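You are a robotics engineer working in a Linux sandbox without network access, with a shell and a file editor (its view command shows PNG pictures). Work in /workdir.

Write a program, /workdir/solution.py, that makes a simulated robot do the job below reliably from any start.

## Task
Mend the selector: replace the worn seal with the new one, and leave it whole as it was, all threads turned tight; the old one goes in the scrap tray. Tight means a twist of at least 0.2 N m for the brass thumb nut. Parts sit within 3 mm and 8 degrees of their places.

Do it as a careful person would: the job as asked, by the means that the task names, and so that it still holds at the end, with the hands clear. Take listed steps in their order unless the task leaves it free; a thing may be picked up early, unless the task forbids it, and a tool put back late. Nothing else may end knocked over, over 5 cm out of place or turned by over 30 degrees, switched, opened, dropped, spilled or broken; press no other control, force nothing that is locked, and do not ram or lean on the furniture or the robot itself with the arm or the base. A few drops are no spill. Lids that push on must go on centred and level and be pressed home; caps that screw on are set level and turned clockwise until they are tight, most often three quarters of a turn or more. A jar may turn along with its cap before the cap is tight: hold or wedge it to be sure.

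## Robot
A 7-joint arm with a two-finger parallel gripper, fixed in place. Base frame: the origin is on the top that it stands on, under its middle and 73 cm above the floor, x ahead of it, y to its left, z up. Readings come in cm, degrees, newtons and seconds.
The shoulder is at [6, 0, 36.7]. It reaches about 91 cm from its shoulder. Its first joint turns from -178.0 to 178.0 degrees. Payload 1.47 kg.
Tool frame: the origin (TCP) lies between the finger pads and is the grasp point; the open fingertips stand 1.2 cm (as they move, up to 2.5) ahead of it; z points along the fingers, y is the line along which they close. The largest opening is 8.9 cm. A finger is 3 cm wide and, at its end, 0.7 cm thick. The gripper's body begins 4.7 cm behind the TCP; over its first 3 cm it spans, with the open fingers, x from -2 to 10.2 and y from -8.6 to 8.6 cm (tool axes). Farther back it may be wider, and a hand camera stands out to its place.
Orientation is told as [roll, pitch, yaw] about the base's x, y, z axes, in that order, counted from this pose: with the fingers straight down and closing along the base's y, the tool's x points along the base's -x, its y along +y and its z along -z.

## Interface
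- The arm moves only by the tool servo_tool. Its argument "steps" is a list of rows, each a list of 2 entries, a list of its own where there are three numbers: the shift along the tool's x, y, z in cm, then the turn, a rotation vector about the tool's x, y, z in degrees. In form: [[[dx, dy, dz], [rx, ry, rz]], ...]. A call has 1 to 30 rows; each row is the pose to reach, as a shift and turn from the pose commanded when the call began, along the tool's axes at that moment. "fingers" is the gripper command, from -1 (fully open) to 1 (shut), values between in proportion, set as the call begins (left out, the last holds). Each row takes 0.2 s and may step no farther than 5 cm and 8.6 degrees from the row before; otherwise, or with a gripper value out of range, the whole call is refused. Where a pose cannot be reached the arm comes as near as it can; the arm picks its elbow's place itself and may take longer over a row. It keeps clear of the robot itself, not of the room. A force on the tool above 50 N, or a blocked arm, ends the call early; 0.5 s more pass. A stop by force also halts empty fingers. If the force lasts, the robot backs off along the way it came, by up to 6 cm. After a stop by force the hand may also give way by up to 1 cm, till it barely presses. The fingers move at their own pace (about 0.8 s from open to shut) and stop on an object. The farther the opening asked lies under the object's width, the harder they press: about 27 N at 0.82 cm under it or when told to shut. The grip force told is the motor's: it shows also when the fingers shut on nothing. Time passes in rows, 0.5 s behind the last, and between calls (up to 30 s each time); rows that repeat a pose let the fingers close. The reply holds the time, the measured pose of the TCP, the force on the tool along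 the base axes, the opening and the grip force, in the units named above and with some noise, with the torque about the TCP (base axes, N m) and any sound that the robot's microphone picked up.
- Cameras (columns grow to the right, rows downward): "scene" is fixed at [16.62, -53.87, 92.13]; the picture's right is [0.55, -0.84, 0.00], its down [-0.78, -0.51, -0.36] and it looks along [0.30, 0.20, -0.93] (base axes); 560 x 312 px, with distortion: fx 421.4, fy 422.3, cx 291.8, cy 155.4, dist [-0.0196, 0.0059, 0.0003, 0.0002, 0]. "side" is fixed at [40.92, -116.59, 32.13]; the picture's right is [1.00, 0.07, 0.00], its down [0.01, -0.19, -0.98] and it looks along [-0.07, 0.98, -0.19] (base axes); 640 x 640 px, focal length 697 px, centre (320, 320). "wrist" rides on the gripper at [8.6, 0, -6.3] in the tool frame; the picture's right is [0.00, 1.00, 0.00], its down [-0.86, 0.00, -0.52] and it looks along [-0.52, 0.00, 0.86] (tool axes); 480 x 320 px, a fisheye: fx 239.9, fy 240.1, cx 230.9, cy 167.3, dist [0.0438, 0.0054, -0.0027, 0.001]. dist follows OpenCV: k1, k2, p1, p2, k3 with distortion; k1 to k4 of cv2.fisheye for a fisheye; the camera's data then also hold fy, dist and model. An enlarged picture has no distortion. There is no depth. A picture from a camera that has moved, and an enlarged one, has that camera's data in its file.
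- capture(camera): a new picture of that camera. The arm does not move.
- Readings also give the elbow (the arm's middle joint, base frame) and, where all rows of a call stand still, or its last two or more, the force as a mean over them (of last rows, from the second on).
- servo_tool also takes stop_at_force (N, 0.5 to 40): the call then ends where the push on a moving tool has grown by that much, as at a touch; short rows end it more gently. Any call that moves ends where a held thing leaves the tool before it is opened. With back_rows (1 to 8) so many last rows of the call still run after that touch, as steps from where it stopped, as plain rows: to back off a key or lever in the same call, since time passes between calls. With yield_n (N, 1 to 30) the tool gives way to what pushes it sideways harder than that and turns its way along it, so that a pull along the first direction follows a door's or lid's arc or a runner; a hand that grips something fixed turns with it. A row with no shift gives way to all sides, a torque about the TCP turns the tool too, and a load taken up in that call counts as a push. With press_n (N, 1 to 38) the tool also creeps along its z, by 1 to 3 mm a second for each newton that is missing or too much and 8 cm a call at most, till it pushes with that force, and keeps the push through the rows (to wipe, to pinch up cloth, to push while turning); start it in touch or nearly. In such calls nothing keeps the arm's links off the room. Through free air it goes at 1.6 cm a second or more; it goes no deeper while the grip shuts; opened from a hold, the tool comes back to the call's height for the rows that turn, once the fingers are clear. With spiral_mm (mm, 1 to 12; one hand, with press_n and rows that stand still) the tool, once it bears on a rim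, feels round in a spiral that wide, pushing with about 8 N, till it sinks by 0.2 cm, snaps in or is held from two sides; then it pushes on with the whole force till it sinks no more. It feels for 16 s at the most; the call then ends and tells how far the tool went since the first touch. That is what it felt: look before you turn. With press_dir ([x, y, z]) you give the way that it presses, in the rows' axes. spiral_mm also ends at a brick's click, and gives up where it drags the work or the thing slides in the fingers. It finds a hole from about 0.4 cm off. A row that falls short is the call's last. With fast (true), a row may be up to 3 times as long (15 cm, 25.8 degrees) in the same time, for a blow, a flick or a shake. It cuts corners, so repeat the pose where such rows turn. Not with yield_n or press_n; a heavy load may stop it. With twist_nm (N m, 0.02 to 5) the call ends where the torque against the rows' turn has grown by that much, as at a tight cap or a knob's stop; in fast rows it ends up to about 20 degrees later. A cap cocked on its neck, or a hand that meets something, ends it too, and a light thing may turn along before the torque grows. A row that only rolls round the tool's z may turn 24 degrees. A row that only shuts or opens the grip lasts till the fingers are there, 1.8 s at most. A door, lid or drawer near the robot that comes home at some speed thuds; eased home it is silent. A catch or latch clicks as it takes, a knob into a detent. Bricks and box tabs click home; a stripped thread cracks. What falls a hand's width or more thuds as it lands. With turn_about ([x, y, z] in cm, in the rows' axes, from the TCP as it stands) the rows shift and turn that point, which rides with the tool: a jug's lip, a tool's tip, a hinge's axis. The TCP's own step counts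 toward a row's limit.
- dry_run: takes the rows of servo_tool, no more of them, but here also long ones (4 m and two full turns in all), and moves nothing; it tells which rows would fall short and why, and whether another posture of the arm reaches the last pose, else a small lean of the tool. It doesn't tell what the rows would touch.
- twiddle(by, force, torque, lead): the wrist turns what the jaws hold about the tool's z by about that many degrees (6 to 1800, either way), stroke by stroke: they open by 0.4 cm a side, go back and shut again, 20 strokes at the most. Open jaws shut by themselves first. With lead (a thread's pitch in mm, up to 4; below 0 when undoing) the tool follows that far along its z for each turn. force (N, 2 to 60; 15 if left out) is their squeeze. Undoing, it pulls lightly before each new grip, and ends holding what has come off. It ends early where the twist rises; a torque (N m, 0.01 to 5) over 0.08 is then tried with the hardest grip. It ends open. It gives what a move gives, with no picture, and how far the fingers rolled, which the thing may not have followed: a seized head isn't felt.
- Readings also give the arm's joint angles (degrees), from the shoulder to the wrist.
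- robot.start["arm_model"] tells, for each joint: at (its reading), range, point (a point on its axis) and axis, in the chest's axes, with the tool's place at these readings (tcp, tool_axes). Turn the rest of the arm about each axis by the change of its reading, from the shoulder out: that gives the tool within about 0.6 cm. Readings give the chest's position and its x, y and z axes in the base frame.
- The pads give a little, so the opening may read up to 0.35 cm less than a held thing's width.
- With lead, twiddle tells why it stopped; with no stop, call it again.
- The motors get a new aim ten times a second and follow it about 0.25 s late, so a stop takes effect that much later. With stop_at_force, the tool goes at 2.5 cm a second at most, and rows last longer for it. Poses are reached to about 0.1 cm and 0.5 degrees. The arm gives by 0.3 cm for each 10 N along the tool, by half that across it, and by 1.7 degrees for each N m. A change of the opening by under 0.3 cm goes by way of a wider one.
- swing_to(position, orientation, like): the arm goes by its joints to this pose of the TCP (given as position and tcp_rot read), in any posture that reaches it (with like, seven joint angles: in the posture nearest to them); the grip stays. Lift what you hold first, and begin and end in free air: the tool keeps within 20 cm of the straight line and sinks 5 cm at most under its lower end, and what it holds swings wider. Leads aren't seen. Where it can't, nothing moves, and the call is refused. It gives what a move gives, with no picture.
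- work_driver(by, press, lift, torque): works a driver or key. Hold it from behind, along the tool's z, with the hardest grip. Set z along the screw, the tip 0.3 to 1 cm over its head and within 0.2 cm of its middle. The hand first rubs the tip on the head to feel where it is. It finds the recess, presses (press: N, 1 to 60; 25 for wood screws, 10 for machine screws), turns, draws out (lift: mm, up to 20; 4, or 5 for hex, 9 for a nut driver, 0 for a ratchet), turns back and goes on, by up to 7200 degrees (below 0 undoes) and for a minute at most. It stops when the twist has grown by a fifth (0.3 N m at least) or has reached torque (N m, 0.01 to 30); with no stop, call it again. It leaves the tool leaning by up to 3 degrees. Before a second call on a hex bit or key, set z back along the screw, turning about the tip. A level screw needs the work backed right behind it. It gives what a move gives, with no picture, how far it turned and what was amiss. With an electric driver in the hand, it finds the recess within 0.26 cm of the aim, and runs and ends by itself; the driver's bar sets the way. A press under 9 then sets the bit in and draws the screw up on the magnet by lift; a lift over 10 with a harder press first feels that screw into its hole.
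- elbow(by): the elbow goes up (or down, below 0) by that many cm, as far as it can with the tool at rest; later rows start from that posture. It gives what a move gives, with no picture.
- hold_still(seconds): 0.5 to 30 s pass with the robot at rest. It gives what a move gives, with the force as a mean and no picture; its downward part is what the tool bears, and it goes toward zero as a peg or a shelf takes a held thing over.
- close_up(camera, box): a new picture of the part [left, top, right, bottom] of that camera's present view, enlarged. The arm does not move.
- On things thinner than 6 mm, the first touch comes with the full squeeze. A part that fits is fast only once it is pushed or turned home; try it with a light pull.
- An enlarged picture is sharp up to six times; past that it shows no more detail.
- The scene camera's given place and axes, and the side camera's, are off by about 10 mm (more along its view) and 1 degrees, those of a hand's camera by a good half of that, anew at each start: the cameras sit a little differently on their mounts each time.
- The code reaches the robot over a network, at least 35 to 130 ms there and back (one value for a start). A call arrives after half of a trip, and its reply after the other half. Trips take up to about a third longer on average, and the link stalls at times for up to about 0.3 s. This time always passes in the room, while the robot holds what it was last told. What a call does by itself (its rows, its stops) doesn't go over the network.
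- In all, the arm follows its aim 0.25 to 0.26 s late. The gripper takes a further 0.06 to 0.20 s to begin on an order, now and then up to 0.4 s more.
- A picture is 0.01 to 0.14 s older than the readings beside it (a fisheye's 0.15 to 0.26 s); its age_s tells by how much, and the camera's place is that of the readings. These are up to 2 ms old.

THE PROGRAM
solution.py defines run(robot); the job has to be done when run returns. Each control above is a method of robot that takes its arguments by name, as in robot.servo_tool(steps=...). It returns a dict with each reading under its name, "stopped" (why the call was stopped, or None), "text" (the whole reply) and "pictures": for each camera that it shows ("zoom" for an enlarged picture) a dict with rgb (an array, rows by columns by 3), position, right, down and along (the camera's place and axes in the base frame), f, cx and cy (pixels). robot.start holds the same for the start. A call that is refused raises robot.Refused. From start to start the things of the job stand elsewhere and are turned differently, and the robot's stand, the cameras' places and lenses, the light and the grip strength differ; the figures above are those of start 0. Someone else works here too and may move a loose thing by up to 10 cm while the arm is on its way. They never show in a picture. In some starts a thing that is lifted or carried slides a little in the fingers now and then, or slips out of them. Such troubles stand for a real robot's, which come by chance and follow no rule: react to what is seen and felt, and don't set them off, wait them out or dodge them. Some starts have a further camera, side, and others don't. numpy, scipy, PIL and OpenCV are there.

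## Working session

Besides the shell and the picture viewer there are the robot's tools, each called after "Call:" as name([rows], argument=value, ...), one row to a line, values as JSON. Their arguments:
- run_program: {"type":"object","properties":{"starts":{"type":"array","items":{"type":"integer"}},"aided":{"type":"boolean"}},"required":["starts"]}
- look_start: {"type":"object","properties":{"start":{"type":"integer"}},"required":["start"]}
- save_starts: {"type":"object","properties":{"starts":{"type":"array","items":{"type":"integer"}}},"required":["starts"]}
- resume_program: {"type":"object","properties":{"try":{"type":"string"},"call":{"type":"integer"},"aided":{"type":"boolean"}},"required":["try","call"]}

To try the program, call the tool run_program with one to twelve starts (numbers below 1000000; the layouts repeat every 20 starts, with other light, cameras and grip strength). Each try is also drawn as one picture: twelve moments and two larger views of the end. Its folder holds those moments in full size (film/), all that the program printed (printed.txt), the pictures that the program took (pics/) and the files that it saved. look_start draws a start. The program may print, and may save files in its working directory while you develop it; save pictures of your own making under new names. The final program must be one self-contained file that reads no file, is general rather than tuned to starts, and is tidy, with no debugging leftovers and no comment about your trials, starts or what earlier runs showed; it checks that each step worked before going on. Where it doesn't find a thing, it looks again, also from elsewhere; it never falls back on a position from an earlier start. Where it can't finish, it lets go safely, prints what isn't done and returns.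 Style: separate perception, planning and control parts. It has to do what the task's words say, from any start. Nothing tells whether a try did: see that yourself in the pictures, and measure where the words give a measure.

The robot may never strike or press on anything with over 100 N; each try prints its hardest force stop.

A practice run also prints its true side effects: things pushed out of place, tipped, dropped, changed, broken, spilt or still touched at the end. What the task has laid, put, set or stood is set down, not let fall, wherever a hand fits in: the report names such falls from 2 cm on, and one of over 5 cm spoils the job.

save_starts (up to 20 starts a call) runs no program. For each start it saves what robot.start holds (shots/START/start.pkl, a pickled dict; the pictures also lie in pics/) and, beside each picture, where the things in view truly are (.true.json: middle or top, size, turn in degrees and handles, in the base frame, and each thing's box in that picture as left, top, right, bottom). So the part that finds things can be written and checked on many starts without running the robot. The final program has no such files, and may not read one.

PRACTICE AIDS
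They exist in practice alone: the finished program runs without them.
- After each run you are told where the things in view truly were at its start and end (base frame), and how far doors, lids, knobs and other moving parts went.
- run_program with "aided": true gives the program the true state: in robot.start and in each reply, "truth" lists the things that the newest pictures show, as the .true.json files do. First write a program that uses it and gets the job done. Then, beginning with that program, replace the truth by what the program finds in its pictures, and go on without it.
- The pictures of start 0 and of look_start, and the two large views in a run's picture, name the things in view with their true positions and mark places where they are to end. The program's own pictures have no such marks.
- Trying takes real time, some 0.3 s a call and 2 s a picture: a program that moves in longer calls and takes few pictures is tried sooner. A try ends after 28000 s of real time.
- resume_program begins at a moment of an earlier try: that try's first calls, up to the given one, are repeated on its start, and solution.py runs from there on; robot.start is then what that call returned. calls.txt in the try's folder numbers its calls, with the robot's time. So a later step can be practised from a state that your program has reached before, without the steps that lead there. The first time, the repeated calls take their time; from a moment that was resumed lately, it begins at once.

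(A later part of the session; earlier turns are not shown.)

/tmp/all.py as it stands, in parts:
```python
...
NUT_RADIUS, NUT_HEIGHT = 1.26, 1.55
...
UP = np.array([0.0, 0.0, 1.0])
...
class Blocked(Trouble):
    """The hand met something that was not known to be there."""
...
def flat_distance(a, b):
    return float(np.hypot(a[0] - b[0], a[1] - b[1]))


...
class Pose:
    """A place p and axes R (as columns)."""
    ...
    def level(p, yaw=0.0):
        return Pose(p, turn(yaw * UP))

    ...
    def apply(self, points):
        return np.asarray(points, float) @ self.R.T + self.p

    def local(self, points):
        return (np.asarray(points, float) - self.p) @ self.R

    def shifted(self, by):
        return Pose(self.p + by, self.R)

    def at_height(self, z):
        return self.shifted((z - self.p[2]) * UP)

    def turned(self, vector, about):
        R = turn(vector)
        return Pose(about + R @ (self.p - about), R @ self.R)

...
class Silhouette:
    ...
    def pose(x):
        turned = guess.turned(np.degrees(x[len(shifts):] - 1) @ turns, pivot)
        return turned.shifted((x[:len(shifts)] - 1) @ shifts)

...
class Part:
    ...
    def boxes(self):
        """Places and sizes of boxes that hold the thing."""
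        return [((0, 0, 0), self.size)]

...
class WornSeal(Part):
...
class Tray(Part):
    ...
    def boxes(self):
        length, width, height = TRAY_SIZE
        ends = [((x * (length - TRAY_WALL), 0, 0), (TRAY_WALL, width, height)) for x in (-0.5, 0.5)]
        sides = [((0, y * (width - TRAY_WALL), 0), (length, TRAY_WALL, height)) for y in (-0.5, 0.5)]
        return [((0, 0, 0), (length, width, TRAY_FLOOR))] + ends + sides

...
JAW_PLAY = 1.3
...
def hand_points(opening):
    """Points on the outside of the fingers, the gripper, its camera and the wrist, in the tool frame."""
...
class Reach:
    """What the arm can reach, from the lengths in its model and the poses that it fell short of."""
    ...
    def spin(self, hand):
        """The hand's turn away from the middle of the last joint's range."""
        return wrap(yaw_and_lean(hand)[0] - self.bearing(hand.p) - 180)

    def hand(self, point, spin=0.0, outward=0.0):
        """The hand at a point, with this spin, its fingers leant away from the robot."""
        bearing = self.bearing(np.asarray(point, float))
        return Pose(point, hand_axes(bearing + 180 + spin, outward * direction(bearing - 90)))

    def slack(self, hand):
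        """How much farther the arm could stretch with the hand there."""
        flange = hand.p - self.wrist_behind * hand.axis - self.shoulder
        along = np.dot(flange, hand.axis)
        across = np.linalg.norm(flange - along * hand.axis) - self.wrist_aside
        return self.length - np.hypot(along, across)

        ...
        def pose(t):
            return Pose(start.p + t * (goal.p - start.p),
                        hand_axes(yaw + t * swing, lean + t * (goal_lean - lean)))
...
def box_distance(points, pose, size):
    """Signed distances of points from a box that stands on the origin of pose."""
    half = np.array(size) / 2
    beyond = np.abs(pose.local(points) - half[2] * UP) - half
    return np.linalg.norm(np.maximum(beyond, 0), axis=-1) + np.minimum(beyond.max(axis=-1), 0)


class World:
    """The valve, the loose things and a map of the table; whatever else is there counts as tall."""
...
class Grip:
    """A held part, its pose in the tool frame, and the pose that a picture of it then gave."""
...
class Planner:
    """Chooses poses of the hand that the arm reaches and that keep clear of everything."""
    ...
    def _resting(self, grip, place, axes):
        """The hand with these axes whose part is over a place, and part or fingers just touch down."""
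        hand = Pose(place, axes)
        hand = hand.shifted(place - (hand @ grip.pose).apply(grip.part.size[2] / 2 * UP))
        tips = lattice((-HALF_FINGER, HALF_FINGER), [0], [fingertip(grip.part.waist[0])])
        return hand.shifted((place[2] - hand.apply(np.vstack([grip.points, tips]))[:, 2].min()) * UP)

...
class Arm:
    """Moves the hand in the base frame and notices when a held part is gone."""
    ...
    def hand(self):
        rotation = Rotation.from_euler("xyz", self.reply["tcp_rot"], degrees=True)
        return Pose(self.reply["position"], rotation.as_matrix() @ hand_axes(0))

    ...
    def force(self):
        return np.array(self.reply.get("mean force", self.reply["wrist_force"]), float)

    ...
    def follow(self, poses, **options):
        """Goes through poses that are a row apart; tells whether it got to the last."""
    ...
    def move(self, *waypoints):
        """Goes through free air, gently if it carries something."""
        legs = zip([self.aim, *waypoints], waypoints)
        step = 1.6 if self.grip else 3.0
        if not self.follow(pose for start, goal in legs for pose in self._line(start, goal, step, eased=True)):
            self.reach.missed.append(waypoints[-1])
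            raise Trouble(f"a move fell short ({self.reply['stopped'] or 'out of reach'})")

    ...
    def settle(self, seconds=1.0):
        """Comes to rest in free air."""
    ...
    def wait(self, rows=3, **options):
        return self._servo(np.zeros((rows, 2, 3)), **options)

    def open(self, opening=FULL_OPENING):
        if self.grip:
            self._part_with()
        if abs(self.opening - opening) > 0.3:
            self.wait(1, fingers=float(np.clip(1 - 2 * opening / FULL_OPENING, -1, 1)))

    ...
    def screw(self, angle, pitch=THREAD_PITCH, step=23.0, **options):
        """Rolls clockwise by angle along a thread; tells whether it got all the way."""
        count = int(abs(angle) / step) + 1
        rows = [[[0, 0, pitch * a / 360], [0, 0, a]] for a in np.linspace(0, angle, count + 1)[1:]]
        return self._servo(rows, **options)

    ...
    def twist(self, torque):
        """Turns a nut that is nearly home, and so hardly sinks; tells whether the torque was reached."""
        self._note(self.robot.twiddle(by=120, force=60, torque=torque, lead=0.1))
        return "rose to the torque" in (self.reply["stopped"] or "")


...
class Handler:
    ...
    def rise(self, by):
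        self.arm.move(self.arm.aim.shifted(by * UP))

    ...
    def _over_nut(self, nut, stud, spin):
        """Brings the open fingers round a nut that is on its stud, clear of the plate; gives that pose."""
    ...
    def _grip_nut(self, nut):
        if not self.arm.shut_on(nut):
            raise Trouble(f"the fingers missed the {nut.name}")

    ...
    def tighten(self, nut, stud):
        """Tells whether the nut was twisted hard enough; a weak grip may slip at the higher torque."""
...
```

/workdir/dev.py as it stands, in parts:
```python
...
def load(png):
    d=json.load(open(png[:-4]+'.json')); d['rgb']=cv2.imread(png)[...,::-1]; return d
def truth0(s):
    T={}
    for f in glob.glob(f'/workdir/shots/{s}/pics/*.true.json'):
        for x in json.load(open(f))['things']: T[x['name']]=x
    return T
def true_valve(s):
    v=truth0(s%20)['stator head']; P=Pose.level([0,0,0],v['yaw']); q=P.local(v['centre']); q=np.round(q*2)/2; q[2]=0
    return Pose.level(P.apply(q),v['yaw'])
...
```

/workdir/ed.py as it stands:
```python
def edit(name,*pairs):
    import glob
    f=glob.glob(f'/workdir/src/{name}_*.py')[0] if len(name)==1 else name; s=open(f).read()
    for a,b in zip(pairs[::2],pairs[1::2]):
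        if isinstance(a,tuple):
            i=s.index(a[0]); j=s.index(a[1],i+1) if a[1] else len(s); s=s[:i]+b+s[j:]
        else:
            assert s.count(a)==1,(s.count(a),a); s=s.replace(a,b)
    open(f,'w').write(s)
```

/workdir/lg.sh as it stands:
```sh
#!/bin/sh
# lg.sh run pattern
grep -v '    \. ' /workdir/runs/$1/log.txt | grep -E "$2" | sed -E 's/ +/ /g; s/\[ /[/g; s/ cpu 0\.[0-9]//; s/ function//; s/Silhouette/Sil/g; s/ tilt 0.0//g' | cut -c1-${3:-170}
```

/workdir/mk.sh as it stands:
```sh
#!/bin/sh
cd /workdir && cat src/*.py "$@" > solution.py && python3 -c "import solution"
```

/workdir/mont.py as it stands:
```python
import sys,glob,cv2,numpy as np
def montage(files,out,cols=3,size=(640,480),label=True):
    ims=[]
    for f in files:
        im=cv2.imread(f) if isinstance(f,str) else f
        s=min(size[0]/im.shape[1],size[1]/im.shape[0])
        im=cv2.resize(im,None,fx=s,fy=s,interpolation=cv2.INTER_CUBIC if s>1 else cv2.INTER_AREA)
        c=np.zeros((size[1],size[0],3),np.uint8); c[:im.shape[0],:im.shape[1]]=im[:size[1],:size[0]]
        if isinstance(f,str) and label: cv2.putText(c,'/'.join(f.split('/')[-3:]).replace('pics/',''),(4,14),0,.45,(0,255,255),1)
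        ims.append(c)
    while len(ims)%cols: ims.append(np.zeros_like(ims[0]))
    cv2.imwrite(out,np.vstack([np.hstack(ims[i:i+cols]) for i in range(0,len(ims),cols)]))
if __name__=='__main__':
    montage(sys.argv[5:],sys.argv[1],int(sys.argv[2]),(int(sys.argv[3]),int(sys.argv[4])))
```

View /workdir/v/a.png

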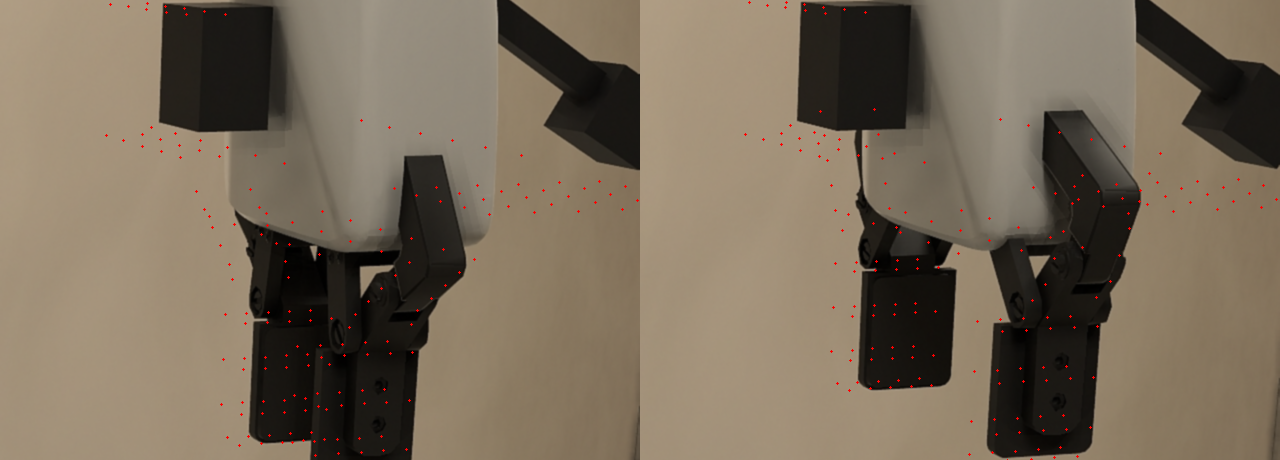

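```bash
cd /workdir && cat > /tmp/e.py <<'E'
import sys; sys.path.insert(0,'/workdir')
from ed import edit
edit('h','''                raise Blocked("the fingers met something")''','''                self.reach.missed.append(hand)
                raise Blocked("the hand met something")''',
'''            raise Blocked(f"something lies''','''            self.reach.missed.append(hand)
            raise Blocked(f"something lies''')
E
python3 /tmp/e.py; grep -n twidd runs/034_start14/log.txt | head -1 | cut -c1-30; ./lg.sh 034_start14 'tighten' 60; cat > dbg_t.py <<'E'

def run(robot):
    reach=Reach({**robot.start,'arm_model':_M}); arm=Arm(robot,reach)
    stud=np.array([49.0,-32.74,10.15]); mid=stud-1.82*UP
    def yaw():
        U=arm.reply.get('truth',[]); U=U['things'] if isinstance(U,dict) else U
        return ([int(x['yaw']) for x in U if 'nut' in x['name'] and abs(x['centre'][0]-stud[0])<1]+['?'])[0]
    arm.move(arm.aim.at_height(15)); arm.move(reach.hand(stud+5*UP,20)); arm.open(4.0); arm.settle(); arm.settle()
    base=reach.hand(stud,20)
    def stair(name,h,step=3.0,impact=False,push=0,ang=36):
        out=[]; miss=0; T=0.19
        while miss<2 and T<0.5:
            arm.open(6.0 if impact else 4.0); arm.move(h)
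            if not impact: arm.wait(1,fingers=1.0)
            if push: arm.follow([arm.aim@Pose(push)])
            a=arm.aim
            ok=arm.follow([a.turned(-k*UP,mid) for k in np.arange(step,ang+.1,step)],twist_nm=T,**({'fingers':1.0} if impact else {}))
            out.append('%.2f%s'%(T,'' if ok else '*'))
            if ok: miss+=1
            else: T+=0.02
        print(name,*out,yaw(),arm.opening,arm.reply['wrist_force']); arm.open(4.0); arm.move(base); arm.settle()
    stair('plain',base); stair('plain',base); stair('slow',base,step=0.7,ang=20)
    stair('high',base.shifted(0.7*UP))
    stair('edge',base@Pose([1.2,0,0]))
    stair('tiltx4',base.turned(4*base.R[:,0],mid))
    stair('tiltx10',base.turned(10*base.R[:,0],mid).shifted(0.15*UP))
    stair('tilty15',base.turned(15*base.R[:,1],mid).shifted(0.3*UP))
    stair('pushy',base,push=[0,0.3,0])
    stair('impact',base,step=6,impact=True,ang=48)
E
./mk.sh dbg_base.py dbg_t.py
```

```text
569:531  878.0    . twidd 0  {
538 936.6 tighten [far nut:P([5.827 0.019 7.299] yaw 26.7) [
553 1014.6 tighten [near nut:P([-5.788 0.008 7.253] yaw 40.0
563 1063.7 tighten [near nut:P([-5.788 0.008 7.253] yaw 40.0
573 1115.6 tighten [far nut:P([5.827 0.019 7.299] yaw 26.7) 
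588 1200.7 tighten [near nut:P([-5.788 0.008 7.253] yaw 40.0
602 1292.6 tighten [near nut:P([-5.788 0.008 7.253] yaw 40.0
```

Call:
resume_program(try="034_start14", call=573, aided=true)

```text
start 14: the program ran to its end; ended at 1384 s after 145 calls; force stops 0; side effects: none; picture: runs/036_start14/film.png
truly, at the start (base frame, cm): new seal middle [33.2, -24.4, 0.6], turned 48.0 degrees; stator head middle [44.9, -28.6, 8.0], turned -45.0 degrees; brass thumb nut middle [40.8, -24.5, 8.1], turned -45.0 degrees; brass thumb nut middle [49.0, -32.7, 8.1], turned -45.0 degrees; worn seal middle [44.9, -28.6, 5.9], turned -45.0 degrees; scrap tray top [54.1, -42.0, 0.4], turned 31.0 degrees
truly, at the end (base frame, cm): new seal middle [44.9, -28.6, 5.9], turned 135.0 degrees; stator head middle [44.9, -28.7, 8.0], turned -46.0 degrees; brass thumb nut middle [40.8, -24.5, 8.1], turned 79.0 degrees; brass thumb nut middle [49.0, -32.7, 8.1], turned 83.0 degrees; worn seal middle [54.3, -42.1, 1.0], turned -40.0 degrees; scrap tray top [54.1, -42.0, 0.4], turned 31.0 degrees; scrap tray middle [54.1, -42.0, 1.4], turned 31.0 degrees; leaflet middle [73.0, -11.5, 13.3], turned -40.0 degrees
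plain 0.19* 0.21* 0.23 0.23 92 2.49 [0.7, -0.2, -0.5]
plain 0.19 0.19* 0.21* 0.23 90 2.5 [-0.1, -0.4, 1.2]
slow 0.19 0.19 89 2.46 [0.8, 0.1, 1.3]
high 0.19* 0.21 0.21 88 2.52 [-0.6, 1.7, 0.3]
edge 0.19 0.19* 0.21 87 2.54 [2.5, 1.7, 0.8]
tiltx4 0.19 0.19 86 2.56 [-0.8, 0.9, 0.0]
tiltx10 0.19 0.19 86 2.67 [1.0, 0.3, 1.1]
tilty15 0.19 0.19 85 2.53 [-0.2, -0.4, 0.2]
pushy 0.19* 0.21* 0.23 0.23 84 2.53 [3.6, 3.6, -0.5]
impact 0.19* 0.21* 0.23 0.23 83 2.49 [-0.9, 0.8, -0.1]
```

```bash
cd /workdir && cat > dbg_t.py <<'E'

def run(robot):
    reach=Reach({**robot.start,'arm_model':_M}); arm=Arm(robot,reach)
    stud=np.array([49.0,-32.74,10.15]); mid=stud-1.82*UP
    def yaw():
        U=arm.reply.get('truth',[]); U=U['things'] if isinstance(U,dict) else U
        return ([int(x['yaw']) for x in U if 'nut' in x['name'] and abs(x['centre'][0]-stud[0])<1]+['?'])[0]
    arm.move(arm.aim.at_height(15)); arm.move(reach.hand(stud+5*UP,20)); arm.open(4.0); arm.settle(); arm.settle()
    base=reach.hand(stud,20)
    def st(): return 'F%s M%s g%.2f p%s'%(np.round(arm.force@arm.hand.R,1).tolist(),np.round(np.array(arm.reply['moment'])@arm.hand.R,2).tolist(),arm.opening,np.round(base.local(arm.hand.p),2).tolist())
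    def reset(): arm.open(5.0); arm.move(base); arm.settle()
    reset(); arm.wait(1,fingers=1.0)
    for z in (0.2,0.4,0.6,0.8):
        arm.follow([base.shifted(z*UP)]*3); print('pull',z,st())
    reset(); arm.wait(1,fingers=1.0)
    for y in (0.3,0.6,0.9,1.2):
        arm.follow([base@Pose([0,y,0])]*3); print('y',y,st())
        if np.linalg.norm(arm.force)>28: break
    arm.follow([base]); reset(); arm.wait(1,fingers=1.0)
    for x in (0.2,0.4,0.6,0.8):
        arm.follow([base@Pose([x,0,0])]*3); print('x',x,st())
    reset(); arm.wait(1,fingers=1.0)
    for a in (2,4,6,8,6,4):
        arm.follow([base.turned(a*base.R[:,0],mid)]*3); print('tilt',a,st())
    reset()
    # V block on the pads' edges
    arm.move(base@Pose([-3.0,0,0])); arm.open(1.5)
    for x in (2.6,2.4,2.2,2.0,1.9,1.8,1.7):
        arm.follow([base@Pose([-x,0,0])]*3); print('V',x,st(),arm.reply['gripper_force'])
        if np.linalg.norm(arm.force)>33: break
    arm.follow([base@Pose([-3.0,0,0])])
E
./mk.sh dbg_base.py dbg_t.py
```

```text
(no output)
```

Call:
resume_program(try="034_start14", call=573, aided=true)

```text
start 14: the program ran to its end; ended at 1184 s after 52 calls; force stops 0; side effects: valve head is still touched; valve nut1 is still touched; picture: runs/037_start14/film.png
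truly, at the start (base frame, cm): new seal middle [33.2, -24.4, 0.6], turned 48.0 degrees; stator head middle [44.9, -28.6, 8.0], turned -45.0 degrees; brass thumb nut middle [40.8, -24.5, 8.1], turned -45.0 degrees; brass thumb nut middle [49.0, -32.7, 8.1], turned -45.0 degrees; worn seal middle [44.9, -28.6, 5.9], turned -45.0 degrees; scrap tray top [54.1, -42.0, 0.4], turned 31.0 degrees
truly, at the end (base frame, cm): new seal middle [44.9, -28.6, 5.9], turned 135.0 degrees; stator head middle [44.8, -28.6, 8.0], turned -45.0 degrees; brass thumb nut middle [40.8, -24.5, 8.1], turned 79.0 degrees; brass thumb nut middle [49.0, -32.7, 8.1], turned 94.0 degrees; worn seal middle [54.3, -42.1, 1.0], turned -40.0 degrees; scrap tray top [54.1, -42.0, 0.4], turned 31.0 degrees; scrap tray middle [54.1, -42.0, 1.4], turned 31.0 degrees; leaflet middle [73.0, -11.5, 13.3], turned -40.0 degrees
pull 0.2 F[2.4, 0.9, 4.7] M[-0.04, 0.04, -0.04] g2.52 p[-0.04, 0.0, -0.1]
pull 0.4 F[4.0, 1.5, 9.4] M[-0.04, 0.07, -0.06] g2.52 p[-0.04, -0.01, -0.1]
pull 0.6 F[4.4, 1.5, 10.6] M[-0.04, 0.07, -0.01] g2.52 p[-0.1, -0.01, -0.18]
pull 0.8 F[3.7, 1.4, 10.7] M[-0.06, 0.05, 0.0] g2.52 p[-0.15, 0.03, -0.33]
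y 0.3 F[-1.9, -3.8, -1.8] M[-0.01, -0.02, 0.03] g2.51 p[-0.06, 0.01, -0.04]
y 0.6 F[-3.0, -7.7, -3.1] M[0.07, -0.05, -0.04] g2.51 p[-0.05, 0.03, -0.03]
y 0.9 F[-5.5, -11.5, -6.1] M[0.17, -0.12, -0.04] g2.51 p[-0.04, 0.03, -0.02]
y 1.2 F[-4.4, -14.3, -5.3] M[0.22, -0.11, -0.05] g2.51 p[-0.04, 0.04, -0.02]
x 0.2 F[-3.8, -1.6, -1.9] M[0.07, -0.11, -0.0] g2.53 p[0.0, 0.01, -0.02]
x 0.4 F[-7.6, -2.1, -4.2] M[0.07, -0.1, -0.06] g2.53 p[0.02, -0.01, 0.01]
x 0.6 F[-9.3, -3.5, -4.8] M[0.06, -0.2, -0.02] g2.53 p[0.07, -0.0, 0.04]
x 0.8 F[-10.1, -2.6, -3.7] M[0.06, -0.18, -0.08] g2.53 p[0.19, 0.03, 0.05]
tilt 2 F[-0.3, -2.1, -0.1] M[-0.2, -0.03, -0.05] g2.55 p[-0.08, 0.05, 0.01]
tilt 4 F[-0.4, -1.3, -0.3] M[-0.27, -0.0, -0.04] g2.55 p[-0.07, 0.13, 0.01]
tilt 6 F[-2.3, -0.9, -1.3] M[-0.11, -0.06, -0.06] g2.59 p[-0.05, 0.2, 0.04]
tilt 8 F[-3.1, -0.2, -0.0] M[-0.17, -0.05, -0.01] g2.61 p[-0.05, 0.26, 0.08]
tilt 6 F[0.7, -0.2, 0.2] M[-0.15, 0.05, -0.06] g2.59 p[-0.03, 0.18, 0.1]
tilt 4 F[1.6, 1.1, 3.7] M[-0.02, 0.03, -0.0] g2.59 p[-0.06, 0.1, 0.15]
V 2.6 F[-0.3, -0.1, -3.1] M[0.03, -0.02, -0.05] g1.48 p[-2.51, 0.05, -0.23] 0.2
V 2.4 F[-2.8, -0.6, -3.7] M[0.06, -0.04, -0.11] g1.48 p[-2.51, 0.06, -0.15] 0.4
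V 2.2 F[-5.9, -1.1, -4.3] M[0.02, -0.09, -0.1] g1.53 p[-2.46, 0.03, -0.09] 1.3
V 2.0 F[-9.6, -2.1, -5.7] M[0.04, -0.13, -0.12] g1.63 p[-2.43, 0.03, 0.05] 2.8
V 1.9 F[-10.7, -2.2, -4.9] M[0.11, -0.11, -0.12] g1.63 p[-2.42, 0.03, 0.07] 2.1
V 1.8 F[-12.5, -2.4, -5.8] M[0.06, -0.17, -0.07] g1.63 p[-2.41, 0.04, 0.08] 2.6
V 1.7 F[-14.7, -2.6, -6.0] M[0.1, -0.13, -0.14] g1.69 p[-2.41, 0.04, 0.12] 3.3
```

```bash
cd /workdir && cat > dbg_t.py <<'E'

def run(robot):
    reach=Reach({**robot.start,'arm_model':_M}); arm=Arm(robot,reach)
    stud=np.array([49.0,-32.74,10.15]); mid=stud-1.82*UP
    def yaw():
        U=arm.reply.get('truth',[]); U=U['things'] if isinstance(U,dict) else U
        return ([int(x['yaw']) for x in U if 'nut' in x['name'] and abs(x['centre'][0]-stud[0])<1]+['?'])[0]
    def snd(): return ''.join(l for l in arm.reply['text'].split('\n') if 'sound' in l or 'heard' in l or 'crack' in l)
    arm.move(arm.aim.at_height(15)); arm.move(reach.hand(stud+5*UP,140)); arm.open(4.0); arm.settle(); arm.settle()
    base=reach.hand(stud,140); print(yaw())
    for step,o in ((23,{}),(36,{'fast':True}),(60,{'fast':True})):
        out=[]
        for k in range(4):
            arm.open(3.5); arm.move(base); arm.wait(1,fingers=1.0); y=yaw(); t=arm.reply['time']
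            try: ok=arm.screw(280,pitch=0,step=step,**o)
            except robot.Refused as e: print(e); break
            out.append('%s>%s%s (%.1fs)%s'%(y,yaw(),'' if ok else '!',arm.reply['time']-t,snd()))
        print(step,*out)
E
./mk.sh dbg_base.py dbg_t.py
```

```text
(no output)
```

Call:
resume_program(try="034_start14", call=573, aided=true)

```text
start 14: the program ran to its end; ended at 1189 s after 32 calls; force stops 0; side effects: valve nut1 is still touched; picture: runs/038_start14/film.png
truly, at the start (base frame, cm): new seal middle [33.2, -24.4, 0.6], turned 48.0 degrees; stator head middle [44.9, -28.6, 8.0], turned -45.0 degrees; brass thumb nut middle [40.8, -24.5, 8.1], turned -45.0 degrees; brass thumb nut middle [49.0, -32.7, 8.1], turned -45.0 degrees; worn seal middle [44.9, -28.6, 5.9], turned -45.0 degrees; scrap tray top [54.1, -42.0, 0.4], turned 31.0 degrees
truly, at the end (base frame, cm): new seal middle [44.9, -28.6, 5.9], turned 135.0 degrees; stator head middle [44.9, -28.7, 8.0], turned -46.0 degrees; brass thumb nut middle [40.8, -24.5, 8.1], turned 79.0 degrees; brass thumb nut middle [49.0, -32.7, 8.1], turned 83.0 degrees; worn seal middle [54.3, -42.1, 1.0], turned -40.0 degrees; scrap tray top [54.1, -42.0, 0.4], turned 31.0 degrees; scrap tray middle [54.1, -42.0, 1.4], turned 31.0 degrees; leaflet middle [73.0, -11.5, 13.3], turned -40.0 degrees
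93
23 93>89 (3.2s) 89>87 (3.3s) 86>85 (3.2s) 85>83 (3.2s)
row 1 steps farther than a row can; nothing moved
36
row 1 steps farther than a row can; nothing moved
60
```

```bash
cd /workdir && cat > /tmp/e.py <<'E'
import sys; sys.path.insert(0,'/workdir')
from ed import edit
edit('a','TIGHTENING_TORQUES = (0.27, 0.25, 0.23, 0.22, 0.21)','PROOF_TORQUES = (0.25, 0.23, 0.21, 0.21)    # N m; a weak grip slips at the higher ones')
edit('h',("    def tighten(self","class Job"),'''    def tighten(self, nut, stud):
        """Turns the nut till the fingers slip on it; tells whether it then bore a proof torque."""
        arm = self.arm
        hand = self._over_nut(nut, stud, self.STROKE / 2)
        for torque in PROOF_TORQUES:
            for _ in range(2):
                self._grip_nut(nut)
                arm.screw(self.STROKE, pitch=0)
                arm.open(2 * NUT_RADIUS + JAW_PLAY)
                arm.screw(self.reach.spin(arm.aim) - self.STROKE / 2, pitch=0)
            tight = arm.twist(torque)
            if tight:
                break
            arm.move(hand)
        self.rise(3.5)
        return tight


''')
edit('g','twiddle(by=120,','twiddle(by=90,')
E
python3 /tmp/e.py && ./mk.sh dbg_log.py
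```

```text
(no output)
```

Call:
run_program(starts=[11,17,19,21,25,28,34])

```text
start 11: the program ran to its end; ended at 1183 s after 663 calls; force stops 0; side effects: none; picture: runs/039_start11/film.png
truly, at the start (base frame, cm): new seal middle [47.8, 45.6, 0.6], turned 89.0 degrees; stator head middle [35.7, 52.0, 8.0], turned 45.0 degrees; brass thumb nut middle [31.6, 47.9, 8.1], turned 45.0 degrees; brass thumb nut middle [39.8, 56.1, 8.1], turned 45.0 degrees; worn seal middle [35.7, 52.0, 5.9], turned 45.0 degrees; scrap tray top [50.6, 64.9, 0.4], turned -34.0 degrees; leaflet middle [17.3, 69.7, 13.3], turned 52.0 degrees; scrap tray middle [50.6, 64.9, 1.4], turned -34.0 degrees
truly, at the end (base frame, cm): new seal middle [35.7, 52.0, 5.9], turned 45.0 degrees; stator head middle [35.8, 52.0, 8.0], turned 45.0 degrees; brass thumb nut middle [31.6, 47.9, 8.1], turned 152.0 degrees; brass thumb nut middle [39.8, 56.1, 8.1], turned -147.0 degrees; worn seal middle [50.6, 65.0, 1.0], turned 61.0 degrees; scrap tray top [50.6, 64.9, 0.4], turned -34.0 degrees; scrap tray middle [50.6, 64.9, 1.4], turned -34.0 degrees; leaflet middle [17.3, 69.7, 13.3], turned 52.0 degrees
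Trouble: the stator head slipped out of the fingers.

start 17: the program ran to its end; ended at 1317 s after 722 calls; force stops 0; side effects: none; picture: runs/039_start17/film.png
truly, at the start (base frame, cm): new seal middle [35.6, -17.9, 0.6], turned -78.0 degrees; stator head middle [44.9, -35.7, 8.0], turned -45.0 degrees; brass thumb nut middle [40.8, -31.6, 8.1], turned -45.0 degrees; brass thumb nut middle [49.0, -39.8, 8.1], turned -45.0 degrees; worn seal middle [44.9, -35.7, 5.9], turned -45.0 degrees; scrap tray top [58.4, -47.5, 0.4], turned -51.0 degrees; leaflet middle [69.3, -18.8, 13.3], turned -27.0 degrees; pipette tip middle [18.7, 10.3, 3.0], turned -45.0 degrees; reagent tube middle [21.6, 13.1, 3.2], turned -45.0 degrees; reagent tube middle [24.4, 15.9, 3.2], turned -45.0 degrees; pipette tip middle [15.9, 7.4, 3.0], turned -45.0 degrees; filter cartridge middle [27.2, 18.7, 3.5], turned -45.0 degrees; filter cartridge middle [30.1, 21.6, 3.5], turned -45.0 degrees
truly, at the end (base frame, cm): new seal middle [44.9, -35.7, 5.9], turned -45.0 degrees; stator head middle [44.9, -35.7, 8.0], turned -46.0 degrees; brass thumb nut middle [40.8, -31.6, 8.1], turned 173.0 degrees; brass thumb nut middle [49.0, -39.8, 8.1], turned 66.0 degrees; worn seal middle [58.6, -47.6, 1.0], turned 9.0 degrees; scrap tray top [58.5, -47.5, 0.4], turned -51.0 degrees; scrap tray middle [58.5, -47.5, 1.4], turned -51.0 degrees; leaflet middle [69.3, -18.8, 13.3], turned -27.0 degrees
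Trouble: the near nut slipped out of the fingers.
Trouble: the stator head slipped out of the fingers.
Trouble: the stator head slipped out of the fingers.
Trouble: the near nut slipped out of the fingers.

start 19: the program ran to its end; ended at 1147 s after 637 calls; force stops 0; side effects: none; picture: runs/039_start19/film.png
truly, at the start (base frame, cm): new seal middle [34.4, -23.8, 0.6], turned -85.0 degrees; stator head middle [48.4, -32.2, 8.0], turned -45.0 degrees; brass thumb nut middle [44.3, -28.1, 8.1], turned -45.0 degrees; brass thumb nut middle [52.5, -36.3, 8.1], turned -45.0 degrees; worn seal middle [48.4, -32.2, 5.9], turned -45.0 degrees; scrap tray top [56.5, -26.2, 0.4], turned -141.0 degrees; leaflet middle [74.1, -12.1, 13.3], turned -31.0 degrees; scrap tray middle [56.5, -26.2, 1.4], turned -141.0 degrees; pipette tip middle [22.3, 13.8, 3.0], turned -45.0 degrees; reagent tube middle [25.1, 16.6, 3.2], turned -45.0 degrees; pipette tip middle [19.4, 11.0, 3.0], turned -45.0 degrees; reagent tube middle [27.9, 19.4, 3.2], turned -45.0 degrees; filter cartridge middle [30.8, 22.3, 3.5], turned -45.0 degrees; filter cartridge middle [33.6, 25.1, 3.5], turned -45.0 degrees
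truly, at the end (base frame, cm): new seal middle [48.4, -32.2, 5.9], turned -45.0 degrees; stator head middle [48.5, -32.2, 8.0], turned -46.0 degrees; brass thumb nut middle [44.3, -28.1, 8.1], turned 161.0 degrees; brass thumb nut middle [52.5, -36.3, 8.0], turned 51.0 degrees; worn seal middle [56.5, -26.2, 1.0], turned -25.0 degrees; scrap tray top [56.5, -26.2, 0.4], turned -141.0 degrees; scrap tray middle [56.5, -26.2, 1.4], turned -141.0 degrees; leaflet middle [74.1, -12.1, 13.3], turned -31.0 degrees

start 21: the program ran to its end; ended at 494 s after 304 calls; force stops 0; side effects: none; picture: runs/039_start21/film.png
truly, at the start (base frame, cm): new seal middle [41.0, 7.1, 0.6], turned -133.0 degrees; stator head middle [67.0, 6.5, 8.0], turned 0.0 degrees; brass thumb nut middle [61.2, 6.5, 8.1], turned 0.0 degrees; brass thumb nut middle [72.8, 6.5, 8.1], turned 0.0 degrees; worn seal middle [67.0, 6.5, 5.9], turned 0.0 degrees; scrap tray top [87.3, 9.0, 0.4], turned -17.0 degrees; leaflet middle [57.4, 32.0, 13.3], turned -6.0 degrees; pipette tip middle [16.0, 20.5, 3.0], turned 0.0 degrees; pipette tip middle [16.0, 16.5, 3.0], turned 0.0 degrees; reagent tube middle [16.0, 24.5, 3.2], turned 0.0 degrees; reagent tube middle [16.0, 28.5, 3.2], turned 0.0 degrees; filter cartridge middle [16.0, 32.5, 3.5], turned 0.0 degrees; filter cartridge middle [16.0, 36.5, 3.5], turned 0.0 degrees
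truly, at the end (base frame, cm): new seal middle [41.0, 7.1, 0.6], turned -133.0 degrees; stator head middle [47.0, 2.4, 1.5], turned 54.0 degrees; brass thumb nut middle [54.9, -1.5, 0.8], turned 7.0 degrees; brass thumb nut middle [71.0, -3.6, 0.8], turned 37.0 degrees; worn seal middle [63.1, -3.5, 0.6], turned 4.0 degrees; scrap tray top [87.3, 9.0, 0.4], turned -17.0 degrees; scrap tray middle [87.3, 9.0, 1.4], turned -17.0 degrees; leaflet middle [57.4, 32.0, 13.3], turned -6.0 degrees
Trouble: there is no room to reach into the tray.
Trouble: there is no room to reach into the tray.
Trouble: there is no room to reach into the tray.
Trouble: there is no room to reach into the tray.
Trouble: there is no room to reach into the tray.
Trouble: there is no room to reach into the tray.
Trouble: there is no room to reach into the tray.
Trouble: there is no room to reach into the tray.
Trouble: there is no room to reach into the tray.
Trouble: there is no room to reach into the tray.
Stopped: 10 tries with the worn seal failed. Not done: put the worn seal in the scrap tray; fit the new seal; put the stator head back; screw the near nut on; screw the far nut on; tighten the far nut; tighten the near nut; see that the far nut is still tight; see that the near nut is still tight; see that the worn seal is still in the tray.

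start 25: the program ran to its end; ended at 1146 s after 636 calls; force stops 0; side effects: none; picture: runs/039_start25/film.png
truly, at the start (base frame, cm): new seal middle [42.5, -25.0, 0.6], turned 174.0 degrees; stator head middle [52.0, -35.7, 8.0], turned -45.0 degrees; brass thumb nut middle [47.9, -31.6, 8.1], turned -45.0 degrees; brass thumb nut middle [56.1, -39.8, 8.1], turned -45.0 degrees; worn seal middle [52.0, -35.7, 5.9], turned -45.0 degrees; scrap tray top [66.5, -54.1, 0.4], turned -41.0 degrees; reagent tube middle [31.5, 15.9, 3.2], turned -45.0 degrees; filter cartridge middle [34.3, 18.7, 3.5], turned -45.0 degrees; reagent tube middle [28.6, 13.1, 3.2], turned -45.0 degrees; filter cartridge middle [37.1, 21.6, 3.5], turned -45.0 degrees; pipette tip middle [25.8, 10.3, 3.0], turned -45.0 degrees; pipette tip middle [23.0, 7.4, 3.0], turned -45.0 degrees; leaflet middle [69.4, -12.8, 13.3], turned -39.0 degrees; filter module middle [23.8, 19.7, 2.1], turned -42.0 degrees; tip module middle [30.5, 26.8, 2.1], turned -52.0 degrees; cold module middle [16.8, 12.9, 2.1], turned -40.0 degrees
truly, at the end (base frame, cm): new seal middle [52.0, -35.7, 5.9], turned 134.0 degrees; stator head middle [52.0, -35.7, 8.0], turned -46.0 degrees; brass thumb nut middle [47.9, -31.6, 8.1], turned -32.0 degrees; brass thumb nut middle [56.1, -39.8, 8.1], turned 68.0 degrees; worn seal middle [66.6, -54.2, 1.0], turned -39.0 degrees; scrap tray top [66.5, -54.2, 0.4], turned -41.0 degrees; scrap tray middle [66.5, -54.2, 1.4], turned -41.0 degrees; leaflet middle [69.4, -12.8, 13.3], turned -39.0 degrees
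Trouble: the near nut slipped out of the fingers.

start 28: the program ran to its end; ended at 1225 s after 663 calls; force stops 0; side effects: none; picture: runs/039_start28/film.png
truly, at the start (base frame, cm): new seal middle [4.4, -42.4, 0.6], turned -92.0 degrees; stator head middle [11.5, -42.0, 8.0], turned -90.0 degrees; brass thumb nut middle [11.5, -36.2, 8.1], turned -90.0 degrees; brass thumb nut middle [11.5, -47.8, 8.1], turned -90.0 degrees; worn seal middle [11.5, -42.0, 5.9], turned -90.0 degrees; scrap tray top [2.4, -60.9, 0.4], turned -87.0 degrees; scrap tray middle [2.4, -60.9, 1.4], turned -87.0 degrees
truly, at the end (base frame, cm): new seal middle [11.5, -42.0, 5.9], turned -90.0 degrees; stator head middle [11.5, -42.0, 8.0], turned -90.0 degrees; brass thumb nut middle [11.5, -36.2, 8.1], turned 27.0 degrees; brass thumb nut middle [11.5, -47.8, 8.0], turned 31.0 degrees; worn seal middle [2.4, -61.0, 1.0], turned -150.0 degrees; scrap tray top [2.4, -60.9, 0.4], turned -87.0 degrees; scrap tray middle [2.4, -60.9, 1.4], turned -87.0 degrees; leaflet middle [43.4, -48.5, 13.3], turned -103.0 degrees
Trouble: the new seal is not where it was seen.
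Trouble: the new seal slipped out of the fingers.

start 34: the program ran to its end; ended at 1062 s after 618 calls; force stops 0; side effects: none; picture: runs/039_start34/film.png
truly, at the start (base frame, cm): new seal middle [33.2, -24.4, 0.6], turned 48.0 degrees; stator head middle [44.9, -28.6, 8.0], turned -45.0 degrees; brass thumb nut middle [40.8, -24.5, 8.1], turned -45.0 degrees; brass thumb nut middle [49.0, -32.7, 8.1], turned -45.0 degrees; worn seal middle [44.9, -28.6, 5.9], turned -45.0 degrees; scrap tray top [54.1, -42.0, 0.4], turned 31.0 degrees; leaflet middle [73.0, -11.5, 13.3], turned -40.0 degrees
truly, at the end (base frame, cm): new seal middle [44.9, -28.6, 5.9], turned 135.0 degrees; stator head middle [44.9, -28.7, 8.0], turned -46.0 degrees; brass thumb nut middle [40.8, -24.5, 8.1], turned 69.0 degrees; brass thumb nut middle [49.0, -32.7, 8.0], turned 62.0 degrees; worn seal middle [54.3, -42.1, 1.0], turned -39.0 degrees; scrap tray top [54.2, -42.0, 0.4], turned 31.0 degrees; scrap tray middle [54.2, -42.0, 1.4], turned 31.0 degrees; leaflet middle [73.0, -11.5, 13.3], turned -40.0 degrees
```

```bash
cd /workdir && python3 depth.py 039_start{11,17,19,25,28,34}; ./lg.sh 039_start21 'worn|scrap|check_grip|locate_in' 170 | tail -38 | head -12; python3 - <<'E'
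from dev import *
S=pickle.load(open('shots/21/start.pkl','rb')); reach=Reach(S); print(reach.length,reach.wrist_behind,reach.wrist_aside)
valve=true_valve(1); tray=Tray('t',Pose.level([87.3,9,0],-17)); seal=WornSeal('w')
w=World(valve,[tray]); pl=Planner(reach,w); g=Grip(seal,Pose([0,0,2.77],np.diag([1,-1,-1.])))
for x in (-2,-1,0,1):
  place=tray.pose.apply([x,0,.4]); row=[]
  for o in range(0,61,5):
    h=pl._resting(g,place,reach.hand(place,0,o).R).shifted(.2*UP); P=h.apply(hand_points(4.5))
    row.append('%d: %.1f/%.2f'%(o,min(reach.slack(h),reach.slack(h.shifted(6*UP))),min(box_distance(P,*b).min() for b in w.boxes())))
  print(x,*row[3:])
for s in range(20):
    T=truth0(s); print(s,round(flat_distance(T['scrap tray'].get('top') or T['scrap tray']['centre'],reach.shoulder),1) if 'scrap tray' in T else None,end='; ')
E
```

```text
039_start11 depth ['53 (0.98, 41 px/cm)', '?'] grip 27.7 0.25* 0.25 0.23 0.21* 0.25 0.23* 0.25 0.23*
039_start17 depth ['7 (0.91, 66 px/cm)', '24 (0.95, 62 px/cm)'] grip 27.9 0.25 0.23* 0.25 0.23 0.21 0.21* 0.25* 0.25 0.23*
039_start19 depth ['35 (0.95, 56 px/cm)', '43 (0.97, 52 px/cm)'] grip 25.2 0.25 0.23* 0.25 0.23* 0.25 0.23 0.21* 0.25*
039_start25 depth ['?', '22 (1.00, 69 px/cm)'] grip 27.5 0.25* 0.25 0.23* 0.25* 0.25 0.23*
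039_start28 depth ['749 (0.26, 55 px/cm)', '?'] grip 28.1 0.25 0.23* 0.25* 0.25 0.23 0.21* 0.25 0.23*
039_start34 depth ['39 (0.86, 51 px/cm)', '?'] grip 28.0 0.25* 0.25 0.23* 0.25* 0.25*
 30 45.2 locate_in [WristView [86.967 9.123 1.4 ]] -> P([87.718 8.865 0. ] yaw -13.9)
 52 83.0 locate_in [WristView [86.897 9.07 1.4 ]] -> P([20.161 2.521 0. ] yaw 162.8)
 53 83.0 find_tray [scrap tray:P([20.161 2.521 0. ] yaw 162.8)] -> None
133 209.6 check_grip [] -> True pose [-0.036 0.003 2.863] sl 0.3 yaw 151.6 shown [-0.036 0.003 2.865] sl 0.3 yaw 151.6
137 220.2 check_grip [] -> True pose [-0.036 0.003 2.863] sl 0.3 yaw 151.6 shown [-0.036 0.003 2.865] sl 0.3 yaw 151.6
225 359.0 check_grip [] -> True pose [0.01 0. 2.913] sl 0.1 yaw 147.5 shown [0.01 0. 2.915] sl 0.1 yaw 147.5
228 368.1 check_grip [] -> True pose [0.01 0. 2.913] sl 0.1 yaw 147.5 shown [0.01 0. 2.915] sl 0.1 yaw 147.5
255 403.1 check_grip [] -> True pose [0.074 0. 3.477] sl 0.2 yaw 5.5 shown [0.027 0.02 3.499] sl 0.2 yaw 5.5
259 413.5 check_grip [] -> True pose [0.074 0. 3.477] sl 0.2 yaw 5.5 shown [0.027 0.02 3.499] sl 0.2 yaw 5.5
275 435.4 _examine [worn seal:P([-0.015 -0.024 5.273] yaw 1.3) [67.001 6.469 5.9 ] 29.348] -> True
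275 435.4 grasp [worn seal:P([-0.015 -0.024 5.273] yaw 1.3) P([0.808 0.572 14.899] yaw 36.1 tilt 180.0)] -> P([-0.015 -0.024 8.043] yaw -3.9 tilt 180.0) spin -10
279 440.9 confirm [worn seal:P([-0.044 -0.012 5.294] yaw 4.1)] -> True
64.8845161505275 24.680346 7.601640261047085
-2 15: -1.7/-0.19 20: 0.1/-0.20 25: 1.6/-0.21 30: 3.0/-0.21 35: 4.1/-0.20 40: 4.9/-0.19 45: 5.5/-0.18 50: 5.7/-0.30 55: 5.6/-0.39 60: 5.2/-0.58
-1 15: -2.6/-0.19 20: -0.8/-0.20 25: 0.7/-0.21 30: 2.1/-0.21 35: 3.2/-0.20 40: 4.1/-0.19 45: 4.6/-0.41 50: 4.9/-0.45 55: 4.8/-0.40 60: 4.4/-0.58
0 15: -3.5/-0.19 20: -1.7/-0.20 25: -0.2/-0.21 30: 1.2/-0.21 35: 2.3/-0.20 40: 3.2/-0.19 45: 3.7/-0.18 50: 4.0/-0.16 55: 4.0/-0.14 60: 3.6/-0.58
1 15: -4.4/-0.19 20: -2.7/-0.20 25: -1.1/-0.21 30: 0.3/-0.21 35: 1.5/-0.20 40: 2.3/-0.19 45: 2.9/-0.18 50: 3.2/-0.16 55: 3.1/-0.14 60: 2.8/-0.58
0 68.5; 1 81.8; 2 63.5; 3 77.3; 4 69.0; 5 81.2; 6 63.9; 7 81.9; 8 61.0; 9 72.4; 10 71.3; 11 78.7; 12 55.1; 13 63.9; 14 63.9; 15 75.3; 16 68.5; 17 70.7; 18 55.4; 19 56.9; 
```

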